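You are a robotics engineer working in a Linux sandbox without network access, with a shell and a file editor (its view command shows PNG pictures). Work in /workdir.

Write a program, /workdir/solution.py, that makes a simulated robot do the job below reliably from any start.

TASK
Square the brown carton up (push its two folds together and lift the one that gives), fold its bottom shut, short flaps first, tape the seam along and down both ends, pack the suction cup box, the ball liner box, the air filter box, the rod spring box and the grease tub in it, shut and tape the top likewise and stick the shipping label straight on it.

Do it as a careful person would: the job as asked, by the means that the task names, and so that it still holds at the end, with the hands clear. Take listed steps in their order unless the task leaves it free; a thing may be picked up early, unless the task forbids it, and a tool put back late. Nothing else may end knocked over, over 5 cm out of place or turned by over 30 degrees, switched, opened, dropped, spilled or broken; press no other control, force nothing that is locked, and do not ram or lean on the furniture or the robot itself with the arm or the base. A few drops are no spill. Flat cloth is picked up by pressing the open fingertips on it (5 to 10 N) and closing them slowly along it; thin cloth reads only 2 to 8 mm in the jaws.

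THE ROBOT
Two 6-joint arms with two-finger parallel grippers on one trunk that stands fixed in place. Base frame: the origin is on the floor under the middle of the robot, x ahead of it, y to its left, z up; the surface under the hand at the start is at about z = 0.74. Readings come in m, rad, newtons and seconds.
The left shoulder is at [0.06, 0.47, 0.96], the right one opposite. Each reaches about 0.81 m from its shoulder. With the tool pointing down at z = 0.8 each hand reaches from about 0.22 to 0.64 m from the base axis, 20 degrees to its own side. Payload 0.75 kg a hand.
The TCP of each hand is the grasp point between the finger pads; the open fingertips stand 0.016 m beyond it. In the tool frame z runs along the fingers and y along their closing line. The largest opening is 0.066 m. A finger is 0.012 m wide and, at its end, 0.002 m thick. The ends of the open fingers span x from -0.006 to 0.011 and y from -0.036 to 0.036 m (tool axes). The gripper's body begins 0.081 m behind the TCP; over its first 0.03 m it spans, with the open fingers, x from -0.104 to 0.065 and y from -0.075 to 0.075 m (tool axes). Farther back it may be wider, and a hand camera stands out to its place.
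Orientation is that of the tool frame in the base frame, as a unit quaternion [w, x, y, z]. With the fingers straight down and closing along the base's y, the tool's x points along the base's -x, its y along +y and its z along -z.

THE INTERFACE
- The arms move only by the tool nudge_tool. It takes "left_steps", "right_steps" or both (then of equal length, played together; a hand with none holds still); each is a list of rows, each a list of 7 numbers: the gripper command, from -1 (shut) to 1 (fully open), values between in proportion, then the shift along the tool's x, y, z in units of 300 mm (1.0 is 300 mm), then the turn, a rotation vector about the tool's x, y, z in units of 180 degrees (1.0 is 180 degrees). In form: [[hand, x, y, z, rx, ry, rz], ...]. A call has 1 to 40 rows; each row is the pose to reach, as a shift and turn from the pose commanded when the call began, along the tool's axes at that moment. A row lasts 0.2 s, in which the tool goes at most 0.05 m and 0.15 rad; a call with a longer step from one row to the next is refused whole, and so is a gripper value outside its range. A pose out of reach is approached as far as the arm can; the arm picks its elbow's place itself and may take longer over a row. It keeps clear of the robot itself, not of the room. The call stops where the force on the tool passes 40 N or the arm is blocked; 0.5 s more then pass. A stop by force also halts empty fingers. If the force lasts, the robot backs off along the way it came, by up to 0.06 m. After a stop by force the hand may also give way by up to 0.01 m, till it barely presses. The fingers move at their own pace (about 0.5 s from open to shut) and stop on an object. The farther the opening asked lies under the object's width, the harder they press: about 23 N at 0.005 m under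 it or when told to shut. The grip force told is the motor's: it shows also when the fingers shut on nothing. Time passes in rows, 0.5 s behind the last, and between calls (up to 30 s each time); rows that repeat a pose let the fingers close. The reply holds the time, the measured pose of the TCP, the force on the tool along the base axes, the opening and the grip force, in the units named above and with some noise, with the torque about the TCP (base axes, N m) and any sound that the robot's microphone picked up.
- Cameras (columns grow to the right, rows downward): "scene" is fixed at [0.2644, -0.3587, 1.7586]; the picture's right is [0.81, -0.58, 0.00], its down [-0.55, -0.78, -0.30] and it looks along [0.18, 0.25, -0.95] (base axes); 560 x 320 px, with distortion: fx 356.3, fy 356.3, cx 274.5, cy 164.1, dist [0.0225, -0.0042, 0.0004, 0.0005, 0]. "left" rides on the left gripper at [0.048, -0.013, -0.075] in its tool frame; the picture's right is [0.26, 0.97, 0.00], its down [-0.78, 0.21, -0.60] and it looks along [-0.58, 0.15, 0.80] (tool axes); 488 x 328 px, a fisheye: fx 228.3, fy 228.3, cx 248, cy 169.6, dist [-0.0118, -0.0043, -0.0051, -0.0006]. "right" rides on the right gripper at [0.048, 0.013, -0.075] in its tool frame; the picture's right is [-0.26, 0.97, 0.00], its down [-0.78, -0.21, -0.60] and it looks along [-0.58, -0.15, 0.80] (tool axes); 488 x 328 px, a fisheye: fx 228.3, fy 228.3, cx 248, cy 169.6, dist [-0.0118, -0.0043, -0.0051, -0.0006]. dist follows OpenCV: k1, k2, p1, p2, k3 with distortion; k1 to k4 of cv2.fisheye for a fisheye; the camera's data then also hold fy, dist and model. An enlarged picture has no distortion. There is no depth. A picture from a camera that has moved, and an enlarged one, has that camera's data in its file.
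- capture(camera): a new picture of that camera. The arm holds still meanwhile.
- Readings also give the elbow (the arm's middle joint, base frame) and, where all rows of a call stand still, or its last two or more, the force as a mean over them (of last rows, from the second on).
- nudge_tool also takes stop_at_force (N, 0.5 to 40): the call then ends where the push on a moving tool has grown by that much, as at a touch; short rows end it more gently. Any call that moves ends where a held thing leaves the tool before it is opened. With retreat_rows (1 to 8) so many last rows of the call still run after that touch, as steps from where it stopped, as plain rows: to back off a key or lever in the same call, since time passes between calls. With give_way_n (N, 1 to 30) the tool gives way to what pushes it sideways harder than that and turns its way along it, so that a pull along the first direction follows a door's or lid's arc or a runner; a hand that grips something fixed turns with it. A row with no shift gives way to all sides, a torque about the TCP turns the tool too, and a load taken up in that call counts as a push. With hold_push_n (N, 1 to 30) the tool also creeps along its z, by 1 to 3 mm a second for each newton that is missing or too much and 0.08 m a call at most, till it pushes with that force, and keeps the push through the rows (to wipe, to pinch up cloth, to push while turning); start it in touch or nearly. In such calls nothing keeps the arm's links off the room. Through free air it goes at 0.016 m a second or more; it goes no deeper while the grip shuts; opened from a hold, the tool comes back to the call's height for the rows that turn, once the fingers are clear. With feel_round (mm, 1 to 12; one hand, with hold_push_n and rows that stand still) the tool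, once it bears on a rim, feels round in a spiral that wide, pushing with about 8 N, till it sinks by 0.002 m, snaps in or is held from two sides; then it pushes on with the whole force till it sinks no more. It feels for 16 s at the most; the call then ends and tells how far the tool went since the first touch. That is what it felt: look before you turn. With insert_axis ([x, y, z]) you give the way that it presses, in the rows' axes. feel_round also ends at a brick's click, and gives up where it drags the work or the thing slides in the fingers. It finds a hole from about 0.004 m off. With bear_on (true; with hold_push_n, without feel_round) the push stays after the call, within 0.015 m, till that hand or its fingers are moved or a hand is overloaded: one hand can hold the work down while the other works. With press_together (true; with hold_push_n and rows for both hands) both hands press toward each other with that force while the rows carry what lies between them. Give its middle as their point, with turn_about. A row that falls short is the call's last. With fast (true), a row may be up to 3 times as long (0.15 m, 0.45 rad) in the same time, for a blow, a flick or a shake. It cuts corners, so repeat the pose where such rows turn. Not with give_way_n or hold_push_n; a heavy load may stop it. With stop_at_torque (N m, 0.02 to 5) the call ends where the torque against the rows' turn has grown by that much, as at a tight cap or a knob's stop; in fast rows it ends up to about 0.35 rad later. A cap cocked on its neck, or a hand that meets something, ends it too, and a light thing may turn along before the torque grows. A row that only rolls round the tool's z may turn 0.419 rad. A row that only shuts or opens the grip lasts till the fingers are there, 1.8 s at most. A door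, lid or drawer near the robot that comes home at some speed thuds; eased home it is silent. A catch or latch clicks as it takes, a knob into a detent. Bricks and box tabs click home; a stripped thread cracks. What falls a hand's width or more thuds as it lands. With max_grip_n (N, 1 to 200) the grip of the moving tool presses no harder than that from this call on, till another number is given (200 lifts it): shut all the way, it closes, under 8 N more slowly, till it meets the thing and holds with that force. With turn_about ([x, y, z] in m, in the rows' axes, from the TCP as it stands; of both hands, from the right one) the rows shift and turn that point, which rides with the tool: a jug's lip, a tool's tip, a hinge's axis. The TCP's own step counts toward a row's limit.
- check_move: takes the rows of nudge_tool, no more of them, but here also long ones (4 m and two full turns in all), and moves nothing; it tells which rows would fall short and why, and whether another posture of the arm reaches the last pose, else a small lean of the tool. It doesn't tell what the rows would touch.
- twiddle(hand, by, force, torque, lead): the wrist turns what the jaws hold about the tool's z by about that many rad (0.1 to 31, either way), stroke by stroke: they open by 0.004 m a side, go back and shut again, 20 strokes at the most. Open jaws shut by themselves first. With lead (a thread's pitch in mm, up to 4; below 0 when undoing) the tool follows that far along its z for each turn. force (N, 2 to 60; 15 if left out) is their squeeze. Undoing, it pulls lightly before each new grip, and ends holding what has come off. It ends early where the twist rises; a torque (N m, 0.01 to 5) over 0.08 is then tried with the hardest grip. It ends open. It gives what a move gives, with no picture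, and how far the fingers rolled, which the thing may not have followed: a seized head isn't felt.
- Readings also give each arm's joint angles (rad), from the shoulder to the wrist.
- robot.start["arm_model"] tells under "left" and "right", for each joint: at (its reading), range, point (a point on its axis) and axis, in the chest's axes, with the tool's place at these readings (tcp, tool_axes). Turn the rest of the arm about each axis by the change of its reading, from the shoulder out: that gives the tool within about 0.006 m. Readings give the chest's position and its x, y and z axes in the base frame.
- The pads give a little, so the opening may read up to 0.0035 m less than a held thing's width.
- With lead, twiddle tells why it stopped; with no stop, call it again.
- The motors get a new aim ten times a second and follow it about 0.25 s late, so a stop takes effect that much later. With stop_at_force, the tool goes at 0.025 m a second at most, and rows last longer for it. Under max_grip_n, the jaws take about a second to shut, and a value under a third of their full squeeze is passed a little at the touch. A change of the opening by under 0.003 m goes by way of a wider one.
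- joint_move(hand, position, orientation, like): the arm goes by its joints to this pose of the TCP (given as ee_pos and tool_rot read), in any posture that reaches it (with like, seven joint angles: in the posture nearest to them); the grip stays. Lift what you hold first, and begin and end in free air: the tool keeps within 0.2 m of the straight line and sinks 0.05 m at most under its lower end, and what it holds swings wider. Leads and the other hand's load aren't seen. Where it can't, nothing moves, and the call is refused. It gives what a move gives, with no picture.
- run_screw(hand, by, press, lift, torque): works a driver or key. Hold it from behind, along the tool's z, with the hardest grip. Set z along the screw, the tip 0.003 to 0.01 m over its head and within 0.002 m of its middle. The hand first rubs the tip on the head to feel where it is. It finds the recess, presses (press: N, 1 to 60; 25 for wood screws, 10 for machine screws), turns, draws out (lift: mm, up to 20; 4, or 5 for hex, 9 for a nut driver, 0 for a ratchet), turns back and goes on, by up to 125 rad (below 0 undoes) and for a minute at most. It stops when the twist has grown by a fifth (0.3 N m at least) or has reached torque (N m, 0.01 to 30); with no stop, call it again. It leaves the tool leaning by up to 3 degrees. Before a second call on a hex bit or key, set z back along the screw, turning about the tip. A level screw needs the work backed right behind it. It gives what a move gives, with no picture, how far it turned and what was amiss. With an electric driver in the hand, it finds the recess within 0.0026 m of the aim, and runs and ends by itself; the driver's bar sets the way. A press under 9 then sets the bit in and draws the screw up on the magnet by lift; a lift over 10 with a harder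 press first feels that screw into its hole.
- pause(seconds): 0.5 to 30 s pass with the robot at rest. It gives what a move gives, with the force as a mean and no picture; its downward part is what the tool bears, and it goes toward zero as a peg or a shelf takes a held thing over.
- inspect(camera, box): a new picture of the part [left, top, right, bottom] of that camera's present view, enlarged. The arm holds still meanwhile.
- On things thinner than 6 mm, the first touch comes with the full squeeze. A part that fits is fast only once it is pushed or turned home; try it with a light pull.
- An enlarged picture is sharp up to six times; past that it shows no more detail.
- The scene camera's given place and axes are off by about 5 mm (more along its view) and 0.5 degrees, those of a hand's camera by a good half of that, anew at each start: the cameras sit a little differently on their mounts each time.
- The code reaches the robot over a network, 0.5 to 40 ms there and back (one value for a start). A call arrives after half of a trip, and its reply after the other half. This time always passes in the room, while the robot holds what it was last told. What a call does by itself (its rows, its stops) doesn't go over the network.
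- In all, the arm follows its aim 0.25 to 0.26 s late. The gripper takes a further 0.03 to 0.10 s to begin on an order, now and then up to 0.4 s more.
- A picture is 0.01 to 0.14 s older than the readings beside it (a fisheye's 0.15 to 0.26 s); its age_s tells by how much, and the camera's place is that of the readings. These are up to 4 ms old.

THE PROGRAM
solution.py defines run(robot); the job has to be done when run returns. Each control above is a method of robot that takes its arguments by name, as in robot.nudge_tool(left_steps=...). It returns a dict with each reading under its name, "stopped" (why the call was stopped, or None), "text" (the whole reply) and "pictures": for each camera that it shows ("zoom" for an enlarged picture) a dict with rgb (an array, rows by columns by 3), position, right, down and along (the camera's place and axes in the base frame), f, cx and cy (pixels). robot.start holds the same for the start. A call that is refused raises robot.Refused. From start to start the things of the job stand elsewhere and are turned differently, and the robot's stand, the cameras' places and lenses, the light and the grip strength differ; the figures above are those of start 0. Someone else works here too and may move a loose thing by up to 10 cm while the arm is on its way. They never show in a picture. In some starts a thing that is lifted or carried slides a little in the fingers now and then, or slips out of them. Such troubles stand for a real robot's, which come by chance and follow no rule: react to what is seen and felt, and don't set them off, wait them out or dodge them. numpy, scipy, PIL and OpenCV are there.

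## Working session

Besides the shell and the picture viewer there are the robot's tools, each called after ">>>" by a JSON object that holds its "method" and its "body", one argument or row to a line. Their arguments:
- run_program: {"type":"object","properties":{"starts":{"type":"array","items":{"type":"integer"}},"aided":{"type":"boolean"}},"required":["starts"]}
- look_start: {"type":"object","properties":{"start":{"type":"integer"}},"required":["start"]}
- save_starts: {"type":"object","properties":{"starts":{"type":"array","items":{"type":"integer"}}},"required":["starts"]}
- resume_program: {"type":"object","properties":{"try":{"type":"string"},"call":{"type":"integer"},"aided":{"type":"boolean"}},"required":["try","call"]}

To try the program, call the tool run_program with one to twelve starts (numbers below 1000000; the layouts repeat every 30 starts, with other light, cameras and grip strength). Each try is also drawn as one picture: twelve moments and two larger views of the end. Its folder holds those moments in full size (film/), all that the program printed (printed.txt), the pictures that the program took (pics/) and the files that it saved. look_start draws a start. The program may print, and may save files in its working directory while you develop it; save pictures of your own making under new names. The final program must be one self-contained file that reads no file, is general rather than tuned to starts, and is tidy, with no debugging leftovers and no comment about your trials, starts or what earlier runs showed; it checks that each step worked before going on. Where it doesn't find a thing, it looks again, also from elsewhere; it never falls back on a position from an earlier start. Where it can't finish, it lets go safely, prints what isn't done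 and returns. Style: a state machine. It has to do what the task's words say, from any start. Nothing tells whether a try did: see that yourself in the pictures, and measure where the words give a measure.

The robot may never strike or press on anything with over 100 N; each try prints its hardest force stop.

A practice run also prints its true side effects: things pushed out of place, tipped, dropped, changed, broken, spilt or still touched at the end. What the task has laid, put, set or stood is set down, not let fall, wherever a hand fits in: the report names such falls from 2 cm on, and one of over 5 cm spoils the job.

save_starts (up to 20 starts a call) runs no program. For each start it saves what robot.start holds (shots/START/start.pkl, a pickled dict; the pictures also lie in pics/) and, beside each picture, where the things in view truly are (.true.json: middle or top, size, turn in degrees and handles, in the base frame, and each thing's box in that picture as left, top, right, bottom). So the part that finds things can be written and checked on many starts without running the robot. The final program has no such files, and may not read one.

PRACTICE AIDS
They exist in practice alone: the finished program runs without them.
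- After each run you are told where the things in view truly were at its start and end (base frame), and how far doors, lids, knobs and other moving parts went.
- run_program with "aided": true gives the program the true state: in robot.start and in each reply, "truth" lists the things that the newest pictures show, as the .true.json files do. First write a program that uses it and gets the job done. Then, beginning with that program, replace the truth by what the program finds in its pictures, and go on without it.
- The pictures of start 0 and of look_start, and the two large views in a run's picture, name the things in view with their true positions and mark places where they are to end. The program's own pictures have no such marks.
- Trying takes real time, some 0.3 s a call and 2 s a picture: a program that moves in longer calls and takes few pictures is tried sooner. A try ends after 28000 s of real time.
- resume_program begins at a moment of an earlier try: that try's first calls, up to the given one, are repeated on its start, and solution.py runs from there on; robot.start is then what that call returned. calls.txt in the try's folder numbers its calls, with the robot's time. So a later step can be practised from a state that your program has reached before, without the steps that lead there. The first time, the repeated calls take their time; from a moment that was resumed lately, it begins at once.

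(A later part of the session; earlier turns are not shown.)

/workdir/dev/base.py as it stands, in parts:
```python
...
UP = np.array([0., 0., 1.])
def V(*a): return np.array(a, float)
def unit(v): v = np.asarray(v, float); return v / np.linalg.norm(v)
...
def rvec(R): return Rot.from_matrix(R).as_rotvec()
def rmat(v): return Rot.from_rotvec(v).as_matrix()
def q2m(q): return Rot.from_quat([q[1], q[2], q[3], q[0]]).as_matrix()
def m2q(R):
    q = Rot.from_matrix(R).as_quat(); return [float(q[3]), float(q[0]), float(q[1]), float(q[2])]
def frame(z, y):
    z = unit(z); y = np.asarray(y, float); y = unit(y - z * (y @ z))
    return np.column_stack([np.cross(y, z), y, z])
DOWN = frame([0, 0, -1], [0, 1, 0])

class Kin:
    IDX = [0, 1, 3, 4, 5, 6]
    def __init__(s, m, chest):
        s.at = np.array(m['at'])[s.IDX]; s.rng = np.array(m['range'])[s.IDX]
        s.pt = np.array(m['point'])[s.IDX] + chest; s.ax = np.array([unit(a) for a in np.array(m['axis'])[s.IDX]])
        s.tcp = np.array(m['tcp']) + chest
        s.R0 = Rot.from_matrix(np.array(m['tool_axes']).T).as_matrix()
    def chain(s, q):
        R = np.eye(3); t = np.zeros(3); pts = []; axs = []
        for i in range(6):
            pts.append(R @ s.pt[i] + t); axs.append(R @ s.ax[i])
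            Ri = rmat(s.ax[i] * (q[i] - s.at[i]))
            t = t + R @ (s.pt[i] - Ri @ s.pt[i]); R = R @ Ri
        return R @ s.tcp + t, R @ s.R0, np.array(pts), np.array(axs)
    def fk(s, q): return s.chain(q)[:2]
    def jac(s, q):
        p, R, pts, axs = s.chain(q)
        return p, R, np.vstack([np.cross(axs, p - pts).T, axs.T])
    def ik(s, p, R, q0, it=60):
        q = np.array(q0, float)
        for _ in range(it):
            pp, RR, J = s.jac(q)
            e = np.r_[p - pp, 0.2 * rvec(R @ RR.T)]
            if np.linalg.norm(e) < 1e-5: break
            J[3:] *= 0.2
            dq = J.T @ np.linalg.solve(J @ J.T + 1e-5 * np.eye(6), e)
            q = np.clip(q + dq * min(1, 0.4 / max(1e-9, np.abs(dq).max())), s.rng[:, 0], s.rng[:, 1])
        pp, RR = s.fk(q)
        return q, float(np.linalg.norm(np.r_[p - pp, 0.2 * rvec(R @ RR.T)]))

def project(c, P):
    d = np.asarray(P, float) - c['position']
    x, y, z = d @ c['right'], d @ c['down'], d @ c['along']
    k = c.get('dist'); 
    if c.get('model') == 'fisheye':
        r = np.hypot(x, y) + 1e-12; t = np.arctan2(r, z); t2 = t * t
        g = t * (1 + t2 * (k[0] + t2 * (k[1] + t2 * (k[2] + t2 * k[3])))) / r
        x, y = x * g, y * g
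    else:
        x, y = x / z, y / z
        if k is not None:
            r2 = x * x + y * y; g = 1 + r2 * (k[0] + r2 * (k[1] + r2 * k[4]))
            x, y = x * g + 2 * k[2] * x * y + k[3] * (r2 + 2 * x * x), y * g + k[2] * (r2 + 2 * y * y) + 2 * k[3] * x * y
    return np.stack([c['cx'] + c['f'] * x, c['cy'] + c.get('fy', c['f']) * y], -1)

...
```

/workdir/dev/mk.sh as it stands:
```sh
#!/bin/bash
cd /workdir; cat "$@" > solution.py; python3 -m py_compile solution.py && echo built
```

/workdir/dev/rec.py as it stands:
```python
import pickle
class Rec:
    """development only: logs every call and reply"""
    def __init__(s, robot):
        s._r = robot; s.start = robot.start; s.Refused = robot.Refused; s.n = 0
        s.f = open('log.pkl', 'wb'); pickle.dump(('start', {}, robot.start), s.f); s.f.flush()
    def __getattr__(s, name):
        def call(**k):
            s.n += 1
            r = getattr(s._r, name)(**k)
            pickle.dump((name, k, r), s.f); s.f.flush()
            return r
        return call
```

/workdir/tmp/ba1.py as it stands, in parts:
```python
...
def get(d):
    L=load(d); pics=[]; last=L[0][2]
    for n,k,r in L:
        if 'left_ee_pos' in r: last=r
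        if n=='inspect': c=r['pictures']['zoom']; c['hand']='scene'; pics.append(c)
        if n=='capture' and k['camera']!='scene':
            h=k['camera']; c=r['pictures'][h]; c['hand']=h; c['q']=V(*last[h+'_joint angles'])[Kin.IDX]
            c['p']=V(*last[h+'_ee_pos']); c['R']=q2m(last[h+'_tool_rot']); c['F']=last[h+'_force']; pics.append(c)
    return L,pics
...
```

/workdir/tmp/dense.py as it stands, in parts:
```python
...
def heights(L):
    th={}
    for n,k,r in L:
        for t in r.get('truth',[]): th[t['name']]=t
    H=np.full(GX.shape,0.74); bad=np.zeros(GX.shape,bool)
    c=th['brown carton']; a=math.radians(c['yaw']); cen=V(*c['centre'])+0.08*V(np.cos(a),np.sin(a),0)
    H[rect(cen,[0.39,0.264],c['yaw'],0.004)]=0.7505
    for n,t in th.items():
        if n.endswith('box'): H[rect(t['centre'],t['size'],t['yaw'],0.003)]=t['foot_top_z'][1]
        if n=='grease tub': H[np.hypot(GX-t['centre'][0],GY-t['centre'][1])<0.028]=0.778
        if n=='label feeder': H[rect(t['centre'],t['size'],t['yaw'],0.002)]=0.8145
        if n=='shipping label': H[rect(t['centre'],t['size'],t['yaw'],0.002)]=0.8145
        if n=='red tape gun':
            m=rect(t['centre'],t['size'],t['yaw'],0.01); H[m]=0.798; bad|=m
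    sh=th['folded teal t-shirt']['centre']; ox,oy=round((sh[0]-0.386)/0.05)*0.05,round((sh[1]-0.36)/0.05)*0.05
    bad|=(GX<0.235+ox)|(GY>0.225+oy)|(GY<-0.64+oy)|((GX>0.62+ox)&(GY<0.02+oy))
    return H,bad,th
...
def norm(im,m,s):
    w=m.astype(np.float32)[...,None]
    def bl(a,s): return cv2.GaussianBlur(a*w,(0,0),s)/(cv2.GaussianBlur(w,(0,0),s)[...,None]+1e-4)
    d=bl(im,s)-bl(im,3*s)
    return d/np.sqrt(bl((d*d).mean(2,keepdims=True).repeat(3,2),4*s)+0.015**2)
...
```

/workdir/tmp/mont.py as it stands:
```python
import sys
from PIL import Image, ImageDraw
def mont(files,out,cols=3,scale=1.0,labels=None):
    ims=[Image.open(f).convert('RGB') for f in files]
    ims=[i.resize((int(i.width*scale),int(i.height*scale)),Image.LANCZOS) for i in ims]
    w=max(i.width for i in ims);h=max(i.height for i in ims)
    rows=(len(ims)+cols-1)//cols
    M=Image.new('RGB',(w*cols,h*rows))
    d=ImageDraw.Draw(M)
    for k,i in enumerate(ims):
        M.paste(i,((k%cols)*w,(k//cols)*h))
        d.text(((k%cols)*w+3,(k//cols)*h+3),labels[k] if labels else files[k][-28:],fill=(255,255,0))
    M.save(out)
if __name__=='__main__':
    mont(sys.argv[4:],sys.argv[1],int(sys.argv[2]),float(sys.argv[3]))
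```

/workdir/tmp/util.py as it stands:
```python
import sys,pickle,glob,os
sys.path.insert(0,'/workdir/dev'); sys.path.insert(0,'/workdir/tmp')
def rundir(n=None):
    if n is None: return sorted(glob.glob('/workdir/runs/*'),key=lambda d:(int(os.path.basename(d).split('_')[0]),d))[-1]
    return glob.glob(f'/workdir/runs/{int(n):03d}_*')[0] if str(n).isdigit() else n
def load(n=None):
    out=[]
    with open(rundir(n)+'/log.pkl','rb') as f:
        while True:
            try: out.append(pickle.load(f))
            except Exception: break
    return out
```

```bash
cd /workdir; cat > dev/motion.py <<'E'

HANDS = ('left', 'right')
CAM_AT = {'left': V(0.048, -0.013, -0.075), 'right': V(0.048, 0.013, -0.075)}
TABLE = 0.74
OPEN = 0.066
SAG = V(0, 0.003, 0.003, 0.015, 0.015, 0.03)            # rad per N m of gravity torque
STICK = V(0.003, 0.010, 0.006, 0.0015, 0.0015, 0.004)   # rad lost to friction

class Trouble(Exception):
    pass

def gravity(kin, q):
    p, R, pts, axs = kin.chain(q)
    masses = [(0.8, pts[1] + 0.7 * (pts[2] - pts[1]), 1), (0.33, pts[2] + 0.55 * (pts[3] - pts[2]), 2),
              (0.4, (pts[3] + pts[4]) / 2, 3), (0.1, (pts[4] + pts[5]) / 2, 4), (0.55, p - R @ V(0.008, 0, 0.115), 5)]
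    tau = np.zeros(6)
    for m, c, link in masses:
        d = c - pts[:link + 1]
        tau[:link + 1] += 9.81 * m * (d[:, 0] * axs[:link + 1, 1] - d[:, 1] * axs[:link + 1, 0])
    return tau

class Arm:
    def __init__(s, name, start):
        s.name = name
        s.kin = Kin(start['arm_model'][name], V(*start['chest position']))
        s.off = np.zeros(6)
        s.read(start)
        s.stick = np.zeros(6)
        s.trim = np.zeros(6)
        s.cmd = s.kin.fk(s.q - SAG * gravity(s.kin, s.q))
        s.qd = s.q + s.off
        s.grip = s.width
    def read(s, r):
        n = s.name
        s.rp, s.rR = V(*r[n + '_ee_pos']), q2m(r[n + '_tool_rot'])
        s.q = V(*r[n + '_joint angles'])[Kin.IDX]
        s.width, s.squeeze = r[n + '_grip_width'], r[n + '_grasp_force']
        s.force = V(*r.get(n + '_mean force', r[n + '_force']))
        s.torque = V(*r[n + '_torque'])
    @property
    def pose(s):
        p0, R0 = s.kin.fk(s.q); p1, R1 = s.kin.fk(s.q + s.off)
        return s.rp + p1 - p0, R1 @ R0.T @ s.rR
    @property
    def goal(s): return s.kin.fk(s.qd)
    def command(s, q):
        qr = q - s.off
        return s.kin.fk(qr - SAG * gravity(s.kin, qr) + s.stick + s.trim)

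class Bot:
    def __init__(s, robot):
        s.robot = robot
        s.arm = {h: Arm(h, robot.start) for h in HANDS}
        s.last = robot.start
    def take(s, r):
        s.last = r
        for a in s.arm.values(): a.read(r)
        return r
    def resync(s, h):
        a = s.arm[h]
        a.cmd = (a.rp.copy(), a.rR.copy()); a.qd = a.q + a.off; a.stick[:] = 0; a.trim[:] = 0
    def jump(s, h, p, R, seed=None):
        a = s.arm[h]
        q, e = a.kin.ik(p, R, a.qd if seed is None else seed, 150)
        if e > 2e-3: raise Trouble(f'{h} hand cannot reach {p}')
        a.stick = STICK * np.sign(q - a.qd); a.trim[:] = 0
        cp, cR = a.command(q)
        r = s.take(s.robot.joint_move(hand=h, position=cp.tolist(), orientation=m2q(cR), like=np.insert(q - a.off, 2, 0).tolist()))
        a.cmd, a.qd = (cp, cR), q
        if r['stopped']: s.resync(h); raise Trouble(r['stopped'])
    def move(s, left=None, right=None, speed=0.15, turn=0.6, hold=0, **options):
        """ways: lists of (position, axes[, opening]); the two hands pass their n-th points together."""
        ways = {h: w for h, w in (('left', left), ('right', right)) if w is not None}
        ways = {h: [w] if isinstance(w, tuple) else list(w) for h, w in ways.items()}
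        n = max(map(len, ways.values()))
        for h, w in ways.items():
            a = s.arm[h]; full = [(*a.goal, a.grip)]
            for k in w + [w[-1]] * (n - len(w)):
                full.append((np.asarray(k[0], float), k[1], k[2] if len(k) > 2 else full[-1][2]))
            ways[h] = full
        times = np.r_[0, np.cumsum([max(max(np.linalg.norm(w[i + 1][0] - w[i][0]) / speed,
                                 np.linalg.norm(rvec(w[i + 1][1] @ w[i][1].T)) / turn, 1e-3) for w in ways.values()) for i in range(n)])]
        count = max(1, math.ceil(times[-1] / 0.2))
        plan = {}
        for h, w in ways.items():
            a = s.arm[h]; q = a.qd; plan[h] = []; kept = a.stick.copy()
            for t in np.r_[np.arange(1, count + 1) / count, np.ones(hold)] * times[-1]:
                i = min(n - 1, int(np.searchsorted(times, t - 1e-9)) - 1); i = max(i, 0)
                f = (t - times[i]) / (times[i + 1] - times[i])
                p = w[i][0] + f * (w[i + 1][0] - w[i][0])
                R = rmat(f * rvec(w[i + 1][1] @ w[i][1].T)) @ w[i][1]
                q2, e = a.kin.ik(p, R, q)
                if e > 3e-3 or q2[2] < 0.4:
                    a.stick = kept; raise Trouble(f'{h} hand cannot reach {p}, {q2}')
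                a.stick = np.clip(a.stick + 2 * (q2 - q), -STICK, STICK); q = q2
                plan[h].append((*a.command(q), w[i + 1][2], q))
        for k in range(0, count + hold, 40):
            rows = {}
            for h in ways:
                p0, R0 = s.arm[h].cmd
                rows[h + '_steps'] = [[float(np.clip(2 * g / OPEN - 1, -1, 1)), *(R0.T @ (p - p0) / 0.3).tolist(), *(rvec(R0.T @ R) / math.pi).tolist()]
                                      for p, R, g, q in plan[h][k:k + 40]]
            r = s.take(s.robot.nudge_tool(**rows, **options))
            for h in ways:
                a = s.arm[h]; p, R, a.grip, a.qd = plan[h][k:k + 40][-1]; a.cmd = (p, R)
            if r['stopped']:
                for h in ways: s.resync(h)
                return r['stopped']
    def grip(s, h, opening, rows=3, **options):
        return s.move(**{h: (*s.arm[h].goal, opening)}, hold=rows - 1, **options)
    def settle(s, *hands):
        for h in hands:
            a = s.arm[h]; a.trim += a.qd - a.q - a.off
        return s.move(**{h: s.arm[h].goal for h in hands}, hold=1)
E
cat > dev/dbg.py <<'E'
OFFS={9:{'left':[-0.6,-0.3,0.3,2,1.3,-0.1],'right':[-0.5,0.4,-0.5,0.5,1.3,-1]},1:{'left':[-0.2,-0.3,-0.3,1.8,-0.9,1.],'right':[-0.7,0,-0.5,0.4,2.1,2.6]}}
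import os
def startno(): return int(os.getcwd().split('start')[-1].split('_')[0])
def mkbot(robot):
    b=Bot(Rec(robot))
    for h in HANDS:
        a=b.arm[h]; a.off=np.radians(OFFS[startno()][h]); a.qd=a.q+a.off
    return b
def say(b,tag,*hs):
    for h in hs or HANDS:
        a=b.arm[h]; p,R=a.pose; gp,gR=a.goal
        print(f'#{b.robot.n} {tag} {h[0]} p',np.round(p,3),'err',np.round((p-gp)*1000,1),np.round(np.degrees(rvec(R@gR.T)),1),'F',np.round(a.force,0),'w',a.width,b.last['stopped'] or '')
def shot(b,P,half=60,cam='scene'):
    c=b.robot.start['pictures']['scene'] if 'scene' in b.robot.start.get('pictures',{}) else None
    if c is None:
        if not hasattr(b,'sc'): b.sc=b.robot.capture(camera='scene')['pictures']['scene']
        c=b.sc
    u,v=project(c,P); H,W=c['rgb'].shape[:2]
    r=b.robot.inspect(camera='scene',box=[int(max(0,u-half*1.75)),int(max(0,v-half)),int(min(W,u+half*1.75)),int(min(H,v+half))])
    return r
def tell(r,pat='carton'):
    print('   ', '; '.join(t['name'].replace('brown carton','c')+(f" {t['now']:.0f}" if 'now' in t else f" {t.get('centre')} y{t.get('yaw')} t{t.get('tilt')}") for t in sorted(r.get('truth',[]),key=lambda t:t['name']) if pat in t['name'] and 'inside' not in t['name']))
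E
cat > dev/e1.py <<'E'
def run(robot):
    b=mkbot(robot)
    c=robot.start['pictures']['scene']; print(c['position'])
    b.jump('left',V(0.25,0.35,1.05),DOWN); say(b,'j','left')
    b.jump('right',V(0.4,-0.2,1.0),DOWN); say(b,'j','right')
    p=V(0.42,-0.02,1.0); v=unit(p-c['position']); z=V(0.55,0.8,0); z=unit(z-v*(z@v))
    for y in (np.cross(v,z)*-1,v,np.cross(v,z)):
        R=frame(z,y)
        b.jump('right',p,R); say(b,'m','right'); b.settle('right'); say(b,'s','right')
        shot(b,p-z*0.1,58)
        print(b.arm['right'].q)
    b.grip('right',0.0); shot(b,p-z*0.05,35)
    b.move(right=(p,frame(z,v)));say(b,'s','right'); shot(b,p-z*0.05,35)
    b.grip('right',0.066)
    for dp in ([0,-0.1,0],[0,0,-0.1],[-0.1,0,0],[0.05,0,0.05]):
        p=p+dp; b.move(right=(p,frame(z+V(0,0,-1),v))); say(b,'m','right')
E
dev/mk.sh dev/base.py dev/motion.py dev/rec.py dev/dbg.py dev/e1.py
```

```text
built
```

>>> {"method": "run_program", "body": {
  "starts": [9],
  "aided": true
}}

```text
start 9: the program crashed; ended at 2 s after 3 calls; force stops 0; side effects: none; picture: runs/011_start9/film.png
truly, at the start (base frame, m): suction cup box middle [0.324, 0.103, 0.76], turned -176.0 degrees; brown carton inside top [0.365, -0.095, 0.823], turned -90.0 degrees; ball liner box middle [0.295, 0.19, 0.755], turned -90.0 degrees; air filter box middle [0.44, 0.096, 0.76], turned 127.0 degrees; rod spring box middle [0.471, 0.218, 0.754], turned 67.0 degrees; grease tub middle [0.386, 0.185, 0.759], turned -86.0 degrees; shipping label middle [0.59, 0.14, 0.815], turned -90.0 degrees; brown carton front bottom flap middle [0.319, -0.095, 0.742], turned to 0.0 degrees (shut 90.0, open 0.0); brown carton left bottom flap middle [0.323, -0.06, 0.748], turned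 to 0.0 degrees (shut 90.0, open 0.0); brown carton back bottom flap middle [0.319, -0.255, 0.751], turned to 0.0 degrees (shut 90.0, open 0.0); brown carton left wall middle [0.41, -0.06, 0.748], turned to 2.0 degrees (shut 90.0, open 0.0); brown carton back wall middle [0.41, -0.255, 0.751], turned to 178.0 degrees (shut 90.0, open 0.0); brown carton left top flap middle [0.497, -0.06, 0.748], turned to 0.0 degrees (shut 90.0, open 0.0); brown carton front top flap middle [0.501, -0.095, 0.742], turned to 0.0 degrees (shut 90.0, open 0.0); brown carton back top flap middle [0.501, -0.255, 0.751], turned to 0.0 degrees (shut 90.0, open 0.0); folded teal t-shirt middle [0.386, 0.41, 0.791], turned -90.0 degrees
truly, at the end (base frame, m): suction cup box middle [0.324, 0.103, 0.76], turned -176.0 degrees; brown carton inside top [0.365, -0.095, 0.823], turned -90.0 degrees; ball liner box middle [0.295, 0.19, 0.755], turned -90.0 degrees; air filter box middle [0.44, 0.096, 0.76], turned 127.0 degrees; rod spring box middle [0.471, 0.218, 0.754], turned 67.0 degrees; grease tub middle [0.386, 0.185, 0.759], turned -86.0 degrees; shipping label middle [0.59, 0.14, 0.815], turned -90.0 degrees; brown carton back wall middle [0.41, -0.255, 0.751], turned to 178.0 degrees (shut 90.0, open 0.0); brown carton back bottom flap middle [0.319, -0.255, 0.751], turned to 0.0 degrees (shut 90.0, open 0.0); brown carton back top flap middle [0.501, -0.255, 0.751], turned to 0.0 degrees (shut 90.0, open 0.0); brown carton left wall middle [0.41, -0.06, 0.748], turned to 2.0 degrees (shut 90.0, open 0.0); brown carton front bottom flap middle [0.319, -0.095, 0.742], turned to 0.0 degrees (shut 90.0, open 0.0); folded teal t-shirt middle [0.386, 0.41, 0.791], turned -90.0 degrees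; brown carton front top flap middle [0.501, -0.095, 0.742], turned to 0.0 degrees (shut 90.0, open 0.0); brown carton left bottom flap middle [0.323, -0.06, 0.748], turned to 0.0 degrees (shut 90.0, open 0.0); brown carton left top flap middle [0.497, -0.06, 0.748], turned to 0.0 degrees (shut 90.0, open 0.0)
truly, parts that move: brown carton front bottom flap turns from 90 (shut) to 0 (open) degrees: 0 at the start, 0 to 0 on the way, 0 at the end; brown carton left bottom flap turns from 90 (shut) to 0 (open) degrees: 0 at the start, 0 to 0 on the way, 0 at the end; brown carton back bottom flap turns from 90 (shut) to 0 (open) degrees: 0 at the start, 0 to 0 on the way, 0 at the end; brown carton left wall turns from 90 (shut) to 0 (open) degrees: 2 at the start, 2 to 2 on the way, 2 at the end; brown carton back wall turns from 90 (shut) to 0 (open) degrees: 178 at the start, 178 to 178 on the way, 178 at the end; brown carton left top flap turns from 90 (shut) to 0 (open) degrees: 0 at the start, 0 to 0 on the way, 0 at the end; brown carton front top flap turns from 90 (shut) to 0 (open) degrees: 0 at the start, 0 to 0 on the way, 0 at the end; brown carton back top flap turns from 90 (shut) to 0 (open) degrees: 0 at the start, 0 to 0 on the way, 0 at the end
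[ 0.2702 -0.0706  1.8071]
#1 j l p [0.25  0.349 1.052] err [-0.  -0.7  1.9] [-0.2 -0.5  0.2] F [ 2. -3.  1.] w 0.066 
#2 j r p [ 0.4   -0.202  1.   ] err [ 0.4 -2.1  0. ] [-0.   0.1 -0.5] F [-5. -4. -2.] w 0.066 
Traceback (most recent call last):
  File "solution.py", line 243, in run
    b.jump('right',p,R); say(b,'m','right'); b.settle('right'); say(b,'s','right')
    ~~~~~~^^^^^^^^^^^^^
  File "solution.py", line 153, in jump
    r = s.take(s.robot.joint_move(hand=h, position=cp.tolist(), orientation=m2q(cR), like=np.insert(q - a.off, 2, 0).tolist()))
               ~~~~~~~~~~~~~~~~~~^^^^^^^^^^^^^^^^^^^^^^^^^^^^^^^^^^^^^^^^^^^^^^^^^^^^^^^^^^^^^^^^^^^^^^^^^^^^^^^^^^^^^^^^^^^^^
  File "solution.py", line 209, in call
    r = getattr(s._r, name)(**k)
Refused: it found no way there; nothing moved
```

```bash
cd /workdir; d=$(ls -d runs/*|tail -1); python3 tmp/mont.py tmp/a.png 3 1.0 $d/pics/*zoom.png
```

```text
Traceback (most recent call last):
  File "/workdir/tmp/mont.py", line 15, in <module>
    mont(sys.argv[4:],sys.argv[1],int(sys.argv[2]),float(sys.argv[3]))
    ~~~~^^^^^^^^^^^^^^^^^^^^^^^^^^^^^^^^^^^^^^^^^^^^^^^^^^^^^^^^^^^^^^
  File "/workdir/tmp/mont.py", line 4, in mont
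    ims=[Image.open(f).convert('RGB') for f in files]
         ~~~~~~~~~~^^^
FileNotFoundError: [Errno 2] No such file or directory: 'runs/011_start9/pics/*zoom.png'
```

View /workdir/tmp/a.png

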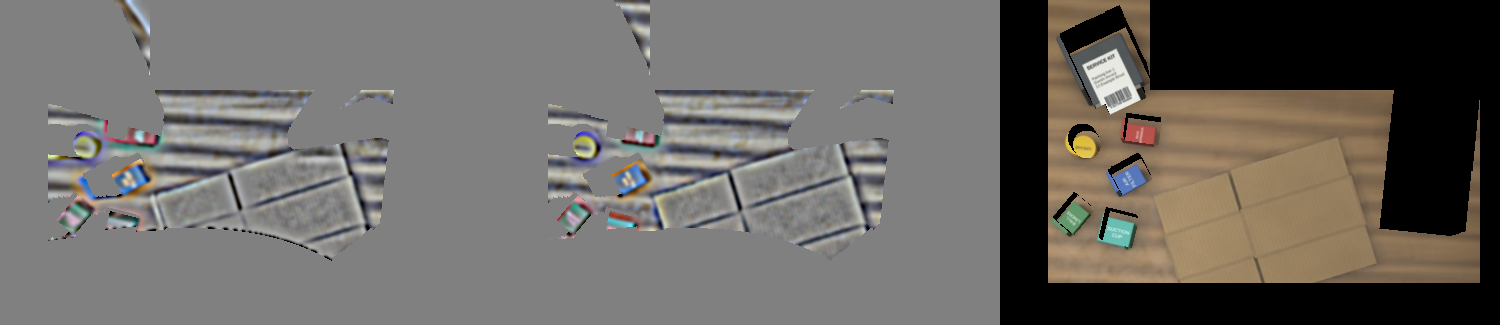

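```bash
cd /workdir; python3 - <<'E'
s=open('dev/base.py').read()
a=s.index('class Kin:'); b=s.index('def project')
new='''def Ry(a): c, s = math.cos(a), math.sin(a); return np.array([[c, 0, s], [0, 1, 0], [-s, 0, c]])
def Rz(a): c, s = math.cos(a), math.sin(a); return np.array([[c, -s, 0], [s, c, 0], [0, 0, 1]])

class Kin:
    """Waist, shoulder, elbow and a spherical wrist."""
    IDX = [0, 1, 3, 4, 5, 6]
    def __init__(s, model, chest):
        at = np.array(model['at'])[s.IDX]; pt = np.array(model['point'])[s.IDX]
        s.rng = np.array(model['range'])[s.IDX]
        m = model['axis'][0][2]
        s.sign = V(m, 1, 1, m, 1, m)
        s.shoulder = pt[1] + chest
        s.upper = (Rz(m * at[0]) @ Ry(at[1])).T @ (pt[2] - pt[1]) * V(1, 0, 1)
        s.fore = np.linalg.norm(pt[4] - pt[2]); s.hand = np.linalg.norm(model['tcp'] - pt[4])
    def chain(s, q):
        q = q * s.sign
        R1 = Rz(q[0]); elbow = s.shoulder + R1 @ Ry(q[1]) @ s.upper
        R3 = R1 @ Ry(q[1] + q[2]); wrist = elbow + s.fore * R3[:, 2]
        R5 = R3 @ Rz(q[3]) @ Ry(q[4]); R = R5 @ Rz(q[5])
        pts = np.array([s.shoulder, s.shoulder, elbow, (elbow + 2 * wrist) / 3, wrist, wrist + 0.105 * R[:, 2]])
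        axs = np.array([UP, R1[:, 1], R1[:, 1], R3[:, 2], R5[:, 1], R[:, 2]]) * s.sign[:, None]
        return wrist + s.hand * R[:, 2], R, pts, axs
    def fk(s, q): return s.chain(q)[:2]
    def jac(s, q):
        p, R, pts, axs = s.chain(q)
        return np.vstack([np.cross(axs, p - pts).T, axs.T])
    def solutions(s, p, R):
        w = p - s.hand * R[:, 2] - s.shoulder
        d = np.linalg.norm(w); up = np.linalg.norm(s.upper); bend = math.atan2(s.upper[0], s.upper[2])
        c = (d * d - up * up - s.fore ** 2) / (2 * up * s.fore)
        if abs(c) > 0.975: return []
        e = math.acos(c); q1 = math.atan2(w[1], w[0])
        q2 = math.acos(w[2] / d) - math.atan2(s.fore * math.sin(e), up + s.fore * c) - bend
        M = (Rz(q1) @ Ry(q2 + e + bend)).T @ R
        q5 = math.acos(min(1, max(-1, M[2, 2])))
        out = []
        for f in (1, -1):
            q = V(q1, q2, e + bend, math.atan2(f * M[1, 2], f * M[0, 2]), f * q5, math.atan2(f * M[2, 1], -f * M[2, 0])) * s.sign
            if (q > s.rng[:, 0] + 0.06).all() and (q < s.rng[:, 1] - 0.06).all(): out.append(q)
        return out
    def ik(s, p, R, near):
        return min(s.solutions(p, R), key=lambda q: np.abs(q - near).sum(), default=None)

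'''
open('dev/base.py','w').write(s[:a]+new+s[b:])
s=open('dev/motion.py').read()
s=s.replace("""        q, e = a.kin.ik(p, R, a.qd if seed is None else seed, 150)
        if e > 2e-3: raise""","""        q = a.kin.ik(p, R, a.qd if seed is None else seed)
        if q is None: raise""")
s=s.replace("""                q2, e = a.kin.ik(p, R, q)
                if e > 3e-3 or q2[2] < 0.4:""","""                q2 = a.kin.ik(p, R, q)
                if q2 is None or np.abs(q2 - q).max() > 0.9:""")
open('dev/motion.py','w').write(s)
E
cat > tmp/t.py <<'E'
from util import *
exec(open('/workdir/dev/base.py').read()+open('/workdir/dev/motion.py').read())
L=load('/workdir/runs/010_start9'); st=L[0][2]
for h in HANDS:
    k=Kin(st['arm_model'][h],V(0,0,0.96)); print(k.upper,k.fore,k.hand,k.shoulder)
    E=[]
    for n,_,r in L:
        if h+'_ee_pos' in r:
            q=V(*r[h+'_joint angles'])[Kin.IDX]; p,R=k.fk(q); E.append(np.r_[p-r[h+'_ee_pos'],rvec(R@q2m(r[h+'_tool_rot']).T)])
            q2=k.ik(p,R,q)
            if q2 is not None: assert np.abs(q2-q).max()<1e-6 or q[2]<0.2
    print(np.abs(E).max(0))
p=V(0.42,-0.02,1.0); v=unit(p-V(0.27,-0.07,1.8)); z=V(0.55,0.8,0); z=unit(z-v*(z@v))
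for y in (np.cross(v,z)*-1,v,np.cross(v,z)): print(k.solutions(p,frame(z,y)))
E
cd tmp; python3 t.py
```

```text
[ 0.0595 -0.      0.3   ] 0.30000174999489587 0.19974511258100908 [0.06 0.47 0.96]
[0.0008 0.0008 0.0009 0.0032 0.0036 0.0034]
[0.0596 0.     0.3   ] 0.30001858275780185 0.1997455130910329 [ 0.06 -0.47  0.96]
[0.0009 0.0006 0.0009 0.0026 0.0033 0.0041]
[array([ 0.8489,  0.47  ,  1.9808, -0.1584, -1.0412, -0.0181])]
[array([0.8489, 0.47  , 1.9808, 2.9832, 1.0412, 1.5527]), array([ 0.8489,  0.47  ,  1.9808, -0.1584, -1.0412, -1.5889])]
[array([ 0.8489,  0.47  ,  1.9808,  2.9832,  1.0412, -0.0181])]
```

```bash
cd /workdir; cat > dev/e1.py <<'E'
def run(robot):
    b=mkbot(robot)
    c=robot.start['pictures']['scene']
    b.jump('left',V(0.25,0.35,1.05),DOWN); say(b,'j','left')
    b.jump('right',V(0.4,-0.2,1.0),DOWN); say(b,'j','right')
    p=V(0.46,0.03,1.0); v=unit(p-c['position']); z=V(0.55,0.7,0); z=unit(z-v*(z@v))
    y0=-np.cross(v,z)
    for k in (1.5,0.6,0.25):
        try:
            b.jump('right',p-z*0.05*k,frame(z+V(0,0,-k),y0),seed=V(0.8,0.4,1.5,0,0,0)); say(b,'j','right'); print(b.arm['right'].q)
        except Exception as e: print(k,e)
    for y in (y0,v):
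        R=frame(z,y)
        b.move(right=(p,R)); say(b,'m','right'); b.settle('right'); say(b,'s','right')
        shot(b,p-z*0.1,52)
        print(b.arm['right'].q)
    b.grip('right',0.0); shot(b,p-z*0.05,30)
    b.move(right=(p,frame(z,y0)));say(b,'s','right'); shot(b,p-z*0.05,30)
    b.grip('right',0.066); shot(b,p-z*0.05,30)
    for dp in ([0,-0.05,0],[0,0,-0.1],[-0.05,0,0],[0.05,0,0.05]):
        p=p+dp; b.move(right=(p,frame(z,y0))); say(b,'m','right')
E
cat > dev/run.sh <<'E'
#!/bin/bash
cd /workdir; dev/mk.sh dev/base.py dev/motion.py dev/rec.py dev/dbg.py "$@"
E
cat > tmp/z.sh <<'E'
#!/bin/bash
# montage of the last run's pictures: z.sh pattern cols scale
cd /workdir; d=$(ls -dt runs/*|head -1); rm -f tmp/a.png; python3 tmp/mont.py tmp/a.png ${2:-3} ${3:-1.0} $(ls $d/pics/*.png | grep -v 000_ | grep -E "${1:-zoom}")
E
chmod +x dev/run.sh tmp/z.sh; dev/run.sh dev/e1.py
```

```text
built
```

>>> {"method": "run_program", "body": {
  "starts": [9],
  "aided": true
}}

```text
start 9: the program ran to its end; ended at 24 s after 21 calls; force stops 0; side effects: none; picture: runs/012_start9/film.png
truly, at the start (base frame, m): suction cup box middle [0.324, 0.103, 0.76], turned -176.0 degrees; brown carton inside top [0.365, -0.095, 0.823], turned -90.0 degrees; ball liner box middle [0.295, 0.19, 0.755], turned -90.0 degrees; air filter box middle [0.44, 0.096, 0.76], turned 127.0 degrees; rod spring box middle [0.471, 0.218, 0.754], turned 67.0 degrees; grease tub middle [0.386, 0.185, 0.759], turned -86.0 degrees; shipping label middle [0.59, 0.14, 0.815], turned -90.0 degrees; brown carton front bottom flap middle [0.319, -0.095, 0.742], turned to 0.0 degrees (shut 90.0, open 0.0); brown carton left bottom flap middle [0.323, -0.06, 0.748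], turned to 0.0 degrees (shut 90.0, open 0.0); brown carton back bottom flap middle [0.319, -0.255, 0.751], turned to 0.0 degrees (shut 90.0, open 0.0); brown carton left wall middle [0.41, -0.06, 0.748], turned to 2.0 degrees (shut 90.0, open 0.0); brown carton back wall middle [0.41, -0.255, 0.751], turned to 178.0 degrees (shut 90.0, open 0.0); brown carton left top flap middle [0.497, -0.06, 0.748], turned to 0.0 degrees (shut 90.0, open 0.0); brown carton front top flap middle [0.501, -0.095, 0.742], turned to 0.0 degrees (shut 90.0, open 0.0); brown carton back top flap middle [0.501, -0.255, 0.751], turned to 0.0 degrees (shut 90.0, open 0.0); folded teal t-shirt middle [0.386, 0.41, 0.791], turned -90.0 degrees
truly, at the end (base frame, m): brown carton middle [0.41, -0.095, 0.742], turned -90.0 degrees; suction cup box middle [0.324, 0.103, 0.76], turned -176.0 degrees; brown carton inside top [0.365, -0.095, 0.823], turned -90.0 degrees; ball liner box middle [0.295, 0.19, 0.755], turned -90.0 degrees; air filter box middle [0.44, 0.096, 0.76], turned 127.0 degrees; rod spring box middle [0.471, 0.218, 0.754], turned 67.0 degrees; grease tub middle [0.386, 0.185, 0.759], turned -86.0 degrees; shipping label middle [0.59, 0.14, 0.815], turned -90.0 degrees; brown carton left top flap middle [0.497, -0.06, 0.748], turned to 0.0 degrees (shut 90.0, open 0.0); brown carton left wall middle [0.41, -0.06, 0.748], turned to 2.0 degrees (shut 90.0, open 0.0); brown carton front top flap middle [0.501, -0.095, 0.742], turned to 0.0 degrees (shut 90.0, open 0.0); brown carton left bottom flap middle [0.323, -0.06, 0.748], turned to 0.0 degrees (shut 90.0, open 0.0); brown carton front bottom flap middle [0.319, -0.095, 0.742], turned to 0.0 degrees (shut 90.0, open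 0.0); label feeder middle [0.616, 0.14, 0.777], turned -90.0 degrees; folded teal t-shirt middle [0.386, 0.41, 0.791], turned -90.0 degrees; folded teal t-shirt middle [0.387, 0.405, 0.771], turned -89.0 degrees
truly, parts that move: brown carton front bottom flap turns from 90 (shut) to 0 (open) degrees: 0 at the start, 0 to 0 on the way, 0 at the end; brown carton left bottom flap turns from 90 (shut) to 0 (open) degrees: 0 at the start, 0 to 0 on the way, 0 at the end; brown carton back bottom flap turns from 90 (shut) to 0 (open) degrees: 0 at the start, 0 to 0 on the way, 0 at the end; brown carton left wall turns from 90 (shut) to 0 (open) degrees: 2 at the start, 2 to 2 on the way, 2 at the end; brown carton back wall turns from 90 (shut) to 0 (open) degrees: 178 at the start, 178 to 178 on the way, 178 at the end; brown carton left top flap turns from 90 (shut) to 0 (open) degrees: 0 at the start, 0 to 0 on the way, 0 at the end; brown carton front top flap turns from 90 (shut) to 0 (open) degrees: 0 at the start, 0 to 0 on the way, 0 at the end; brown carton back top flap turns from 90 (shut) to 0 (open) degrees: 0 at the start, 0 to 0 on the way, 0 at the end
#1 j l p [0.251 0.35  1.051] err [ 0.6 -0.1  1.3] [ 0.1 -0.2  0.1] F [ 2. -3.  1.] w 0.066 
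#2 j r p [ 0.4   -0.201  1.   ] err [ 0.4 -1.3 -0.1] [-0.  -0.  -0.2] F [-5. -3. -2.] w 0.066 
#3 j r p [ 0.417 -0.028  0.984] err [0.6 0.  1.3] [ 0.1  0.1 -0.4] F [1. 1. 2.] w 0.066 
[ 0.89   0.337  1.504  0.037  0.627 -0.098]
#4 j r p [0.442 0.008 0.995] err [-1.   1.6  1.6] [0.2 0.1 0.1] F [-0.  2.  3.] w 0.066 
[ 0.888  0.372  1.731 -0.304 -0.201  0.201]
#5 j r p [0.452 0.021 0.999] err [-1.1  1.1  1.6] [ 0.2 -0.1  0.4] F [1. 0. 3.] w 0.066 
[ 0.888  0.501  1.765 -0.098 -0.703 -0.021]
#6 m r p [0.459 0.028 1.   ] err [-1.2 -1.9  0.5] [-0.2  0.2 -0.1] F [-4. -4.  2.] w 0.066 
#7 s r p [0.461 0.03  1.001] err [1.1 0.  1.1] [ 0.2 -0.3 -0.2] F [-4. -6.  4.] w 0.066 
[ 0.89   0.651  1.686 -0.063 -1.03  -0.056]
#9 m r p [0.461 0.031 1.002] err [1.5 1.5 1.9] [ 0.8 -0.3 -0. ] F [-2. -4.  3.] w 0.066 
#10 s r p [0.46  0.033 1.   ] err [0.5 2.5 0.1] [ 0.1 -0.4  0.3] F [1. 1. 0.] w 0.066 
[ 0.89   0.656  1.677 -0.07  -1.028 -1.623]
#14 s r p [0.46  0.032 0.997] err [ 0.   2.1 -3. ] [-0.3  0.1  0.1] F [ 1.  1. -0.] w 0.0 
#18 m r p [ 0.46  -0.018  0.996] err [-0.3  2.  -4. ] [-0.8  0.5  0.1] F [ 3.  4. -4.] w 0.0657 
#19 m r p [ 0.458 -0.019  0.898] err [-1.5  0.9 -1.5] [-0.6  0.2  0. ] F [-3. -3.  4.] w 0.0657 
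#20 m r p [ 0.407 -0.019  0.896] err [-2.5  1.2 -4.3] [-0.5  0.2  0.8] F [ 2.  3. -5.] w 0.0657 
#21 m r p [ 0.459 -0.018  0.947] err [-1.   1.5 -3.3] [-0.5  0.2  0.3] F [-1. -0. -4.] w 0.0657
```

```bash
/workdir/tmp/z.sh
```

```text
(no output)
```

View /workdir/tmp/a.png

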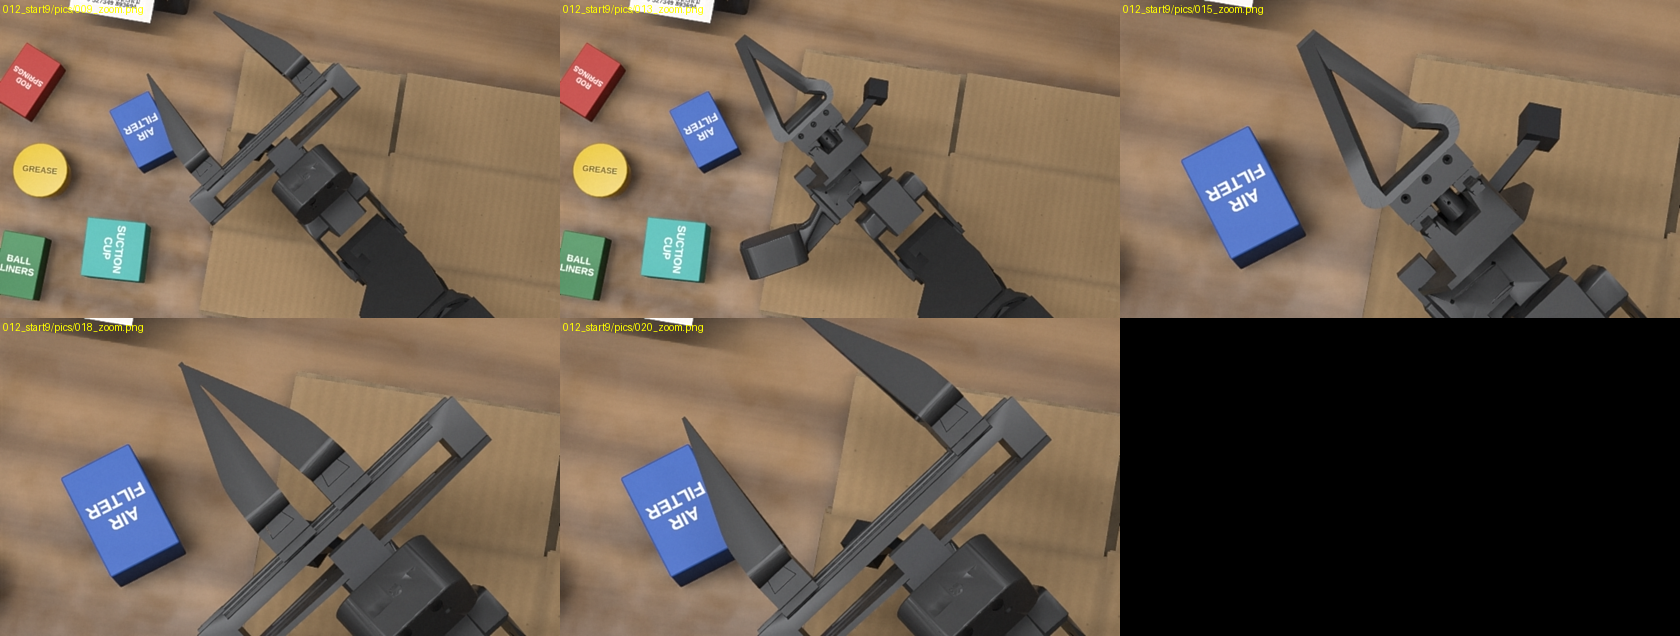

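```bash
cd /workdir/tmp; cat > t.py <<'E'
from util import *
exec(open('/workdir/dev/base.py').read()+open('/workdir/dev/motion.py').read())
L=load(12); last=None; ims=[]
for n,k,r in L:
    if 'right_ee_pos' in r: last=r
    if n=='inspect':
        c=r['pictures']['zoom']; p=V(*last['right_ee_pos']); R=q2m(last['right_tool_rot'])
        v=unit(p-c['position']); ax=0 if abs(R[:,0]@v)<0.5 else 1
        a,z=np.meshgrid(np.arange(-0.15,0.10,0.0005),np.arange(0.03,-0.22,-0.0005))
        P=p+a[...,None]*R[:,ax]+z[...,None]*R[:,2]
        uv=project(c,P).astype(np.float32)
        im=cv2.remap(c['rgb'],uv[...,0],uv[...,1],cv2.INTER_CUBIC)
        im=(255*(im/255.)**0.6).astype(np.uint8)
        for t in range(-140,100,20):
            x=(t+150)*2; cv2.line(im,(x,0),(x,499),(255,255,0) if t else (255,0,0),1); cv2.putText(im,str(t),(x-12,495),0,0.33,(255,255,255))
        for t in range(20,-220,-20):
            y=(30-t)*2; cv2.line(im,(0,y),(499,y),(255,255,0) if t else (255,0,0),1); cv2.putText(im,str(t),(0,y-2),0,0.35,(255,255,255))
        ims.append(im)
cv2.imwrite('a.png',np.hstack([ims[0],ims[1],ims[3]])[...,::-1])
E
python3 t.py
```

```text
(no output)
```

View /workdir/tmp/a.png

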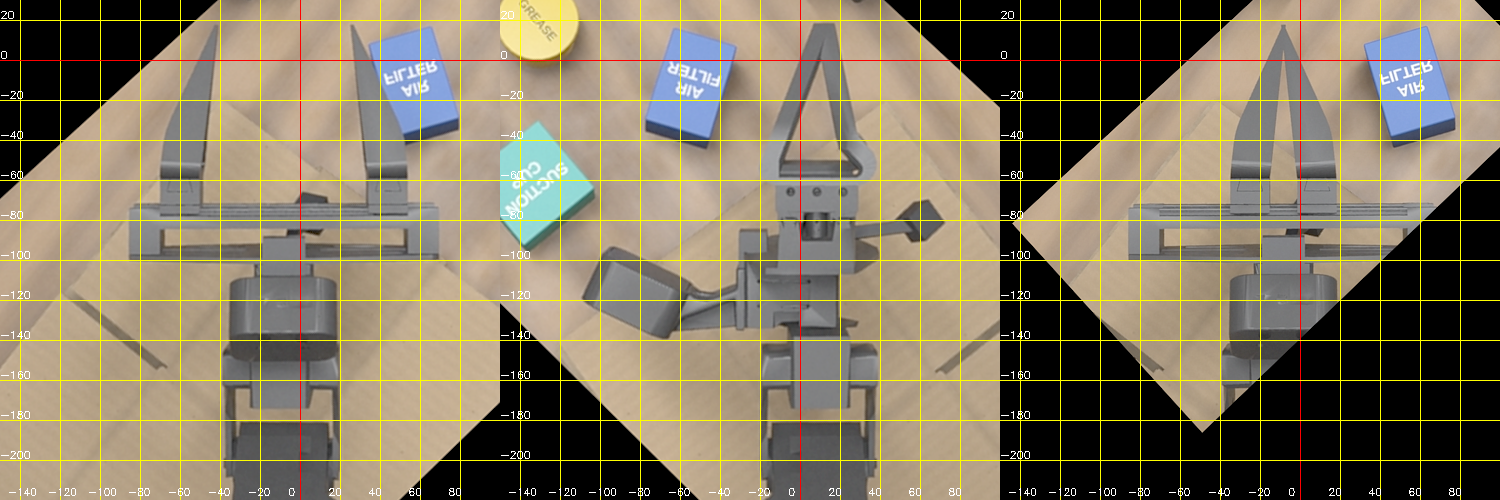

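```bash
cd /workdir
cat > dev/e1.py <<'E'
def truth(r,name):
    return [t for t in r['truth'] if t['name']==name][0]
def tilted(lean_dir,deg,xdir):
    """tool pointing down, its body leaning toward lean_dir; tool x toward xdir"""
    z=-(UP*math.cos(math.radians(deg))+unit(lean_dir)*math.sin(math.radians(deg)))
    return frame(z,np.cross(z,xdir))
TIP=V(0.004,0,0.016)
def at(p,R,g=None,tip=TIP): return (p-R@tip,R) if g is None else (p-R@tip,R,g)
def run(robot):
    b=mkbot(robot)
    a=V(0,-1,0); bb=V(1,0,0); O=V(0.41,0.02,TABLE)   # left fold
    RL=tilted(-a,12,-a); RR=tilted(a,18,a)
    b.move(left=at(O-a*0.015+UP*0.12,RL,0.066),right=at(O+a*0.405+UP*0.12,RR,0.066)); say(b,'above')
    b.move(left=at(O-a*0.015+UP*0.015,RL),right=at(O+a*0.405+UP*0.015,RR)); say(b,'low')
    b.move(left=at(O-a*0.015+UP*0.001,RL),right=at(O+a*0.405+UP*0.001,RR),speed=0.02); say(b,'down')
    tell(shot(b,O+a*0.2,85))
    b.move(left=at(O+a*0.005+UP*0.001,RL),right=at(O+a*0.385+UP*0.001,RR),speed=0.02); say(b,'push')
    tell(shot(b,O+a*0.2,85))
    def way(th,pre=0.012):
        t=math.radians(th); f=min(1,th/90)
        sl=0.005+0.13*(1-math.cos(t)); 
        rl=tilted(-a,12+38*min(1,max(0,(th-20)/60)),-a); rr=tilted(a,18+10*f,a)
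        fold=O+a*(sl+0.23+0.16*math.cos(t))+UP*(0.16*math.sin(t))
        return at(O+a*sl+UP*0.001,rl),at(fold-a*pre-UP*0.012*min(1,th/20),rr)
    for ths in ([5,10,15],[20,30,40],[50,60,70],[80,90]):
        w=[way(t) for t in ths]
        b.move(left=[k[0] for k in w],right=[k[1] for k in w],speed=0.04); say(b,f'th{ths[-1]}')
        tell(shot(b,O+a*0.2,85))
    p,R=b.arm['right'].goal
    b.move(right=[(p+a*0.1-UP*0.02,R),(p+a*0.13+UP*0.08,R)],speed=0.04); say(b,'rel')
    tell(shot(b,O+a*0.2,85))
    b.robot.pause(seconds=10); tell(b.robot.capture(camera='scene'))
E
dev/run.sh dev/e1.py
```

```text
built
```

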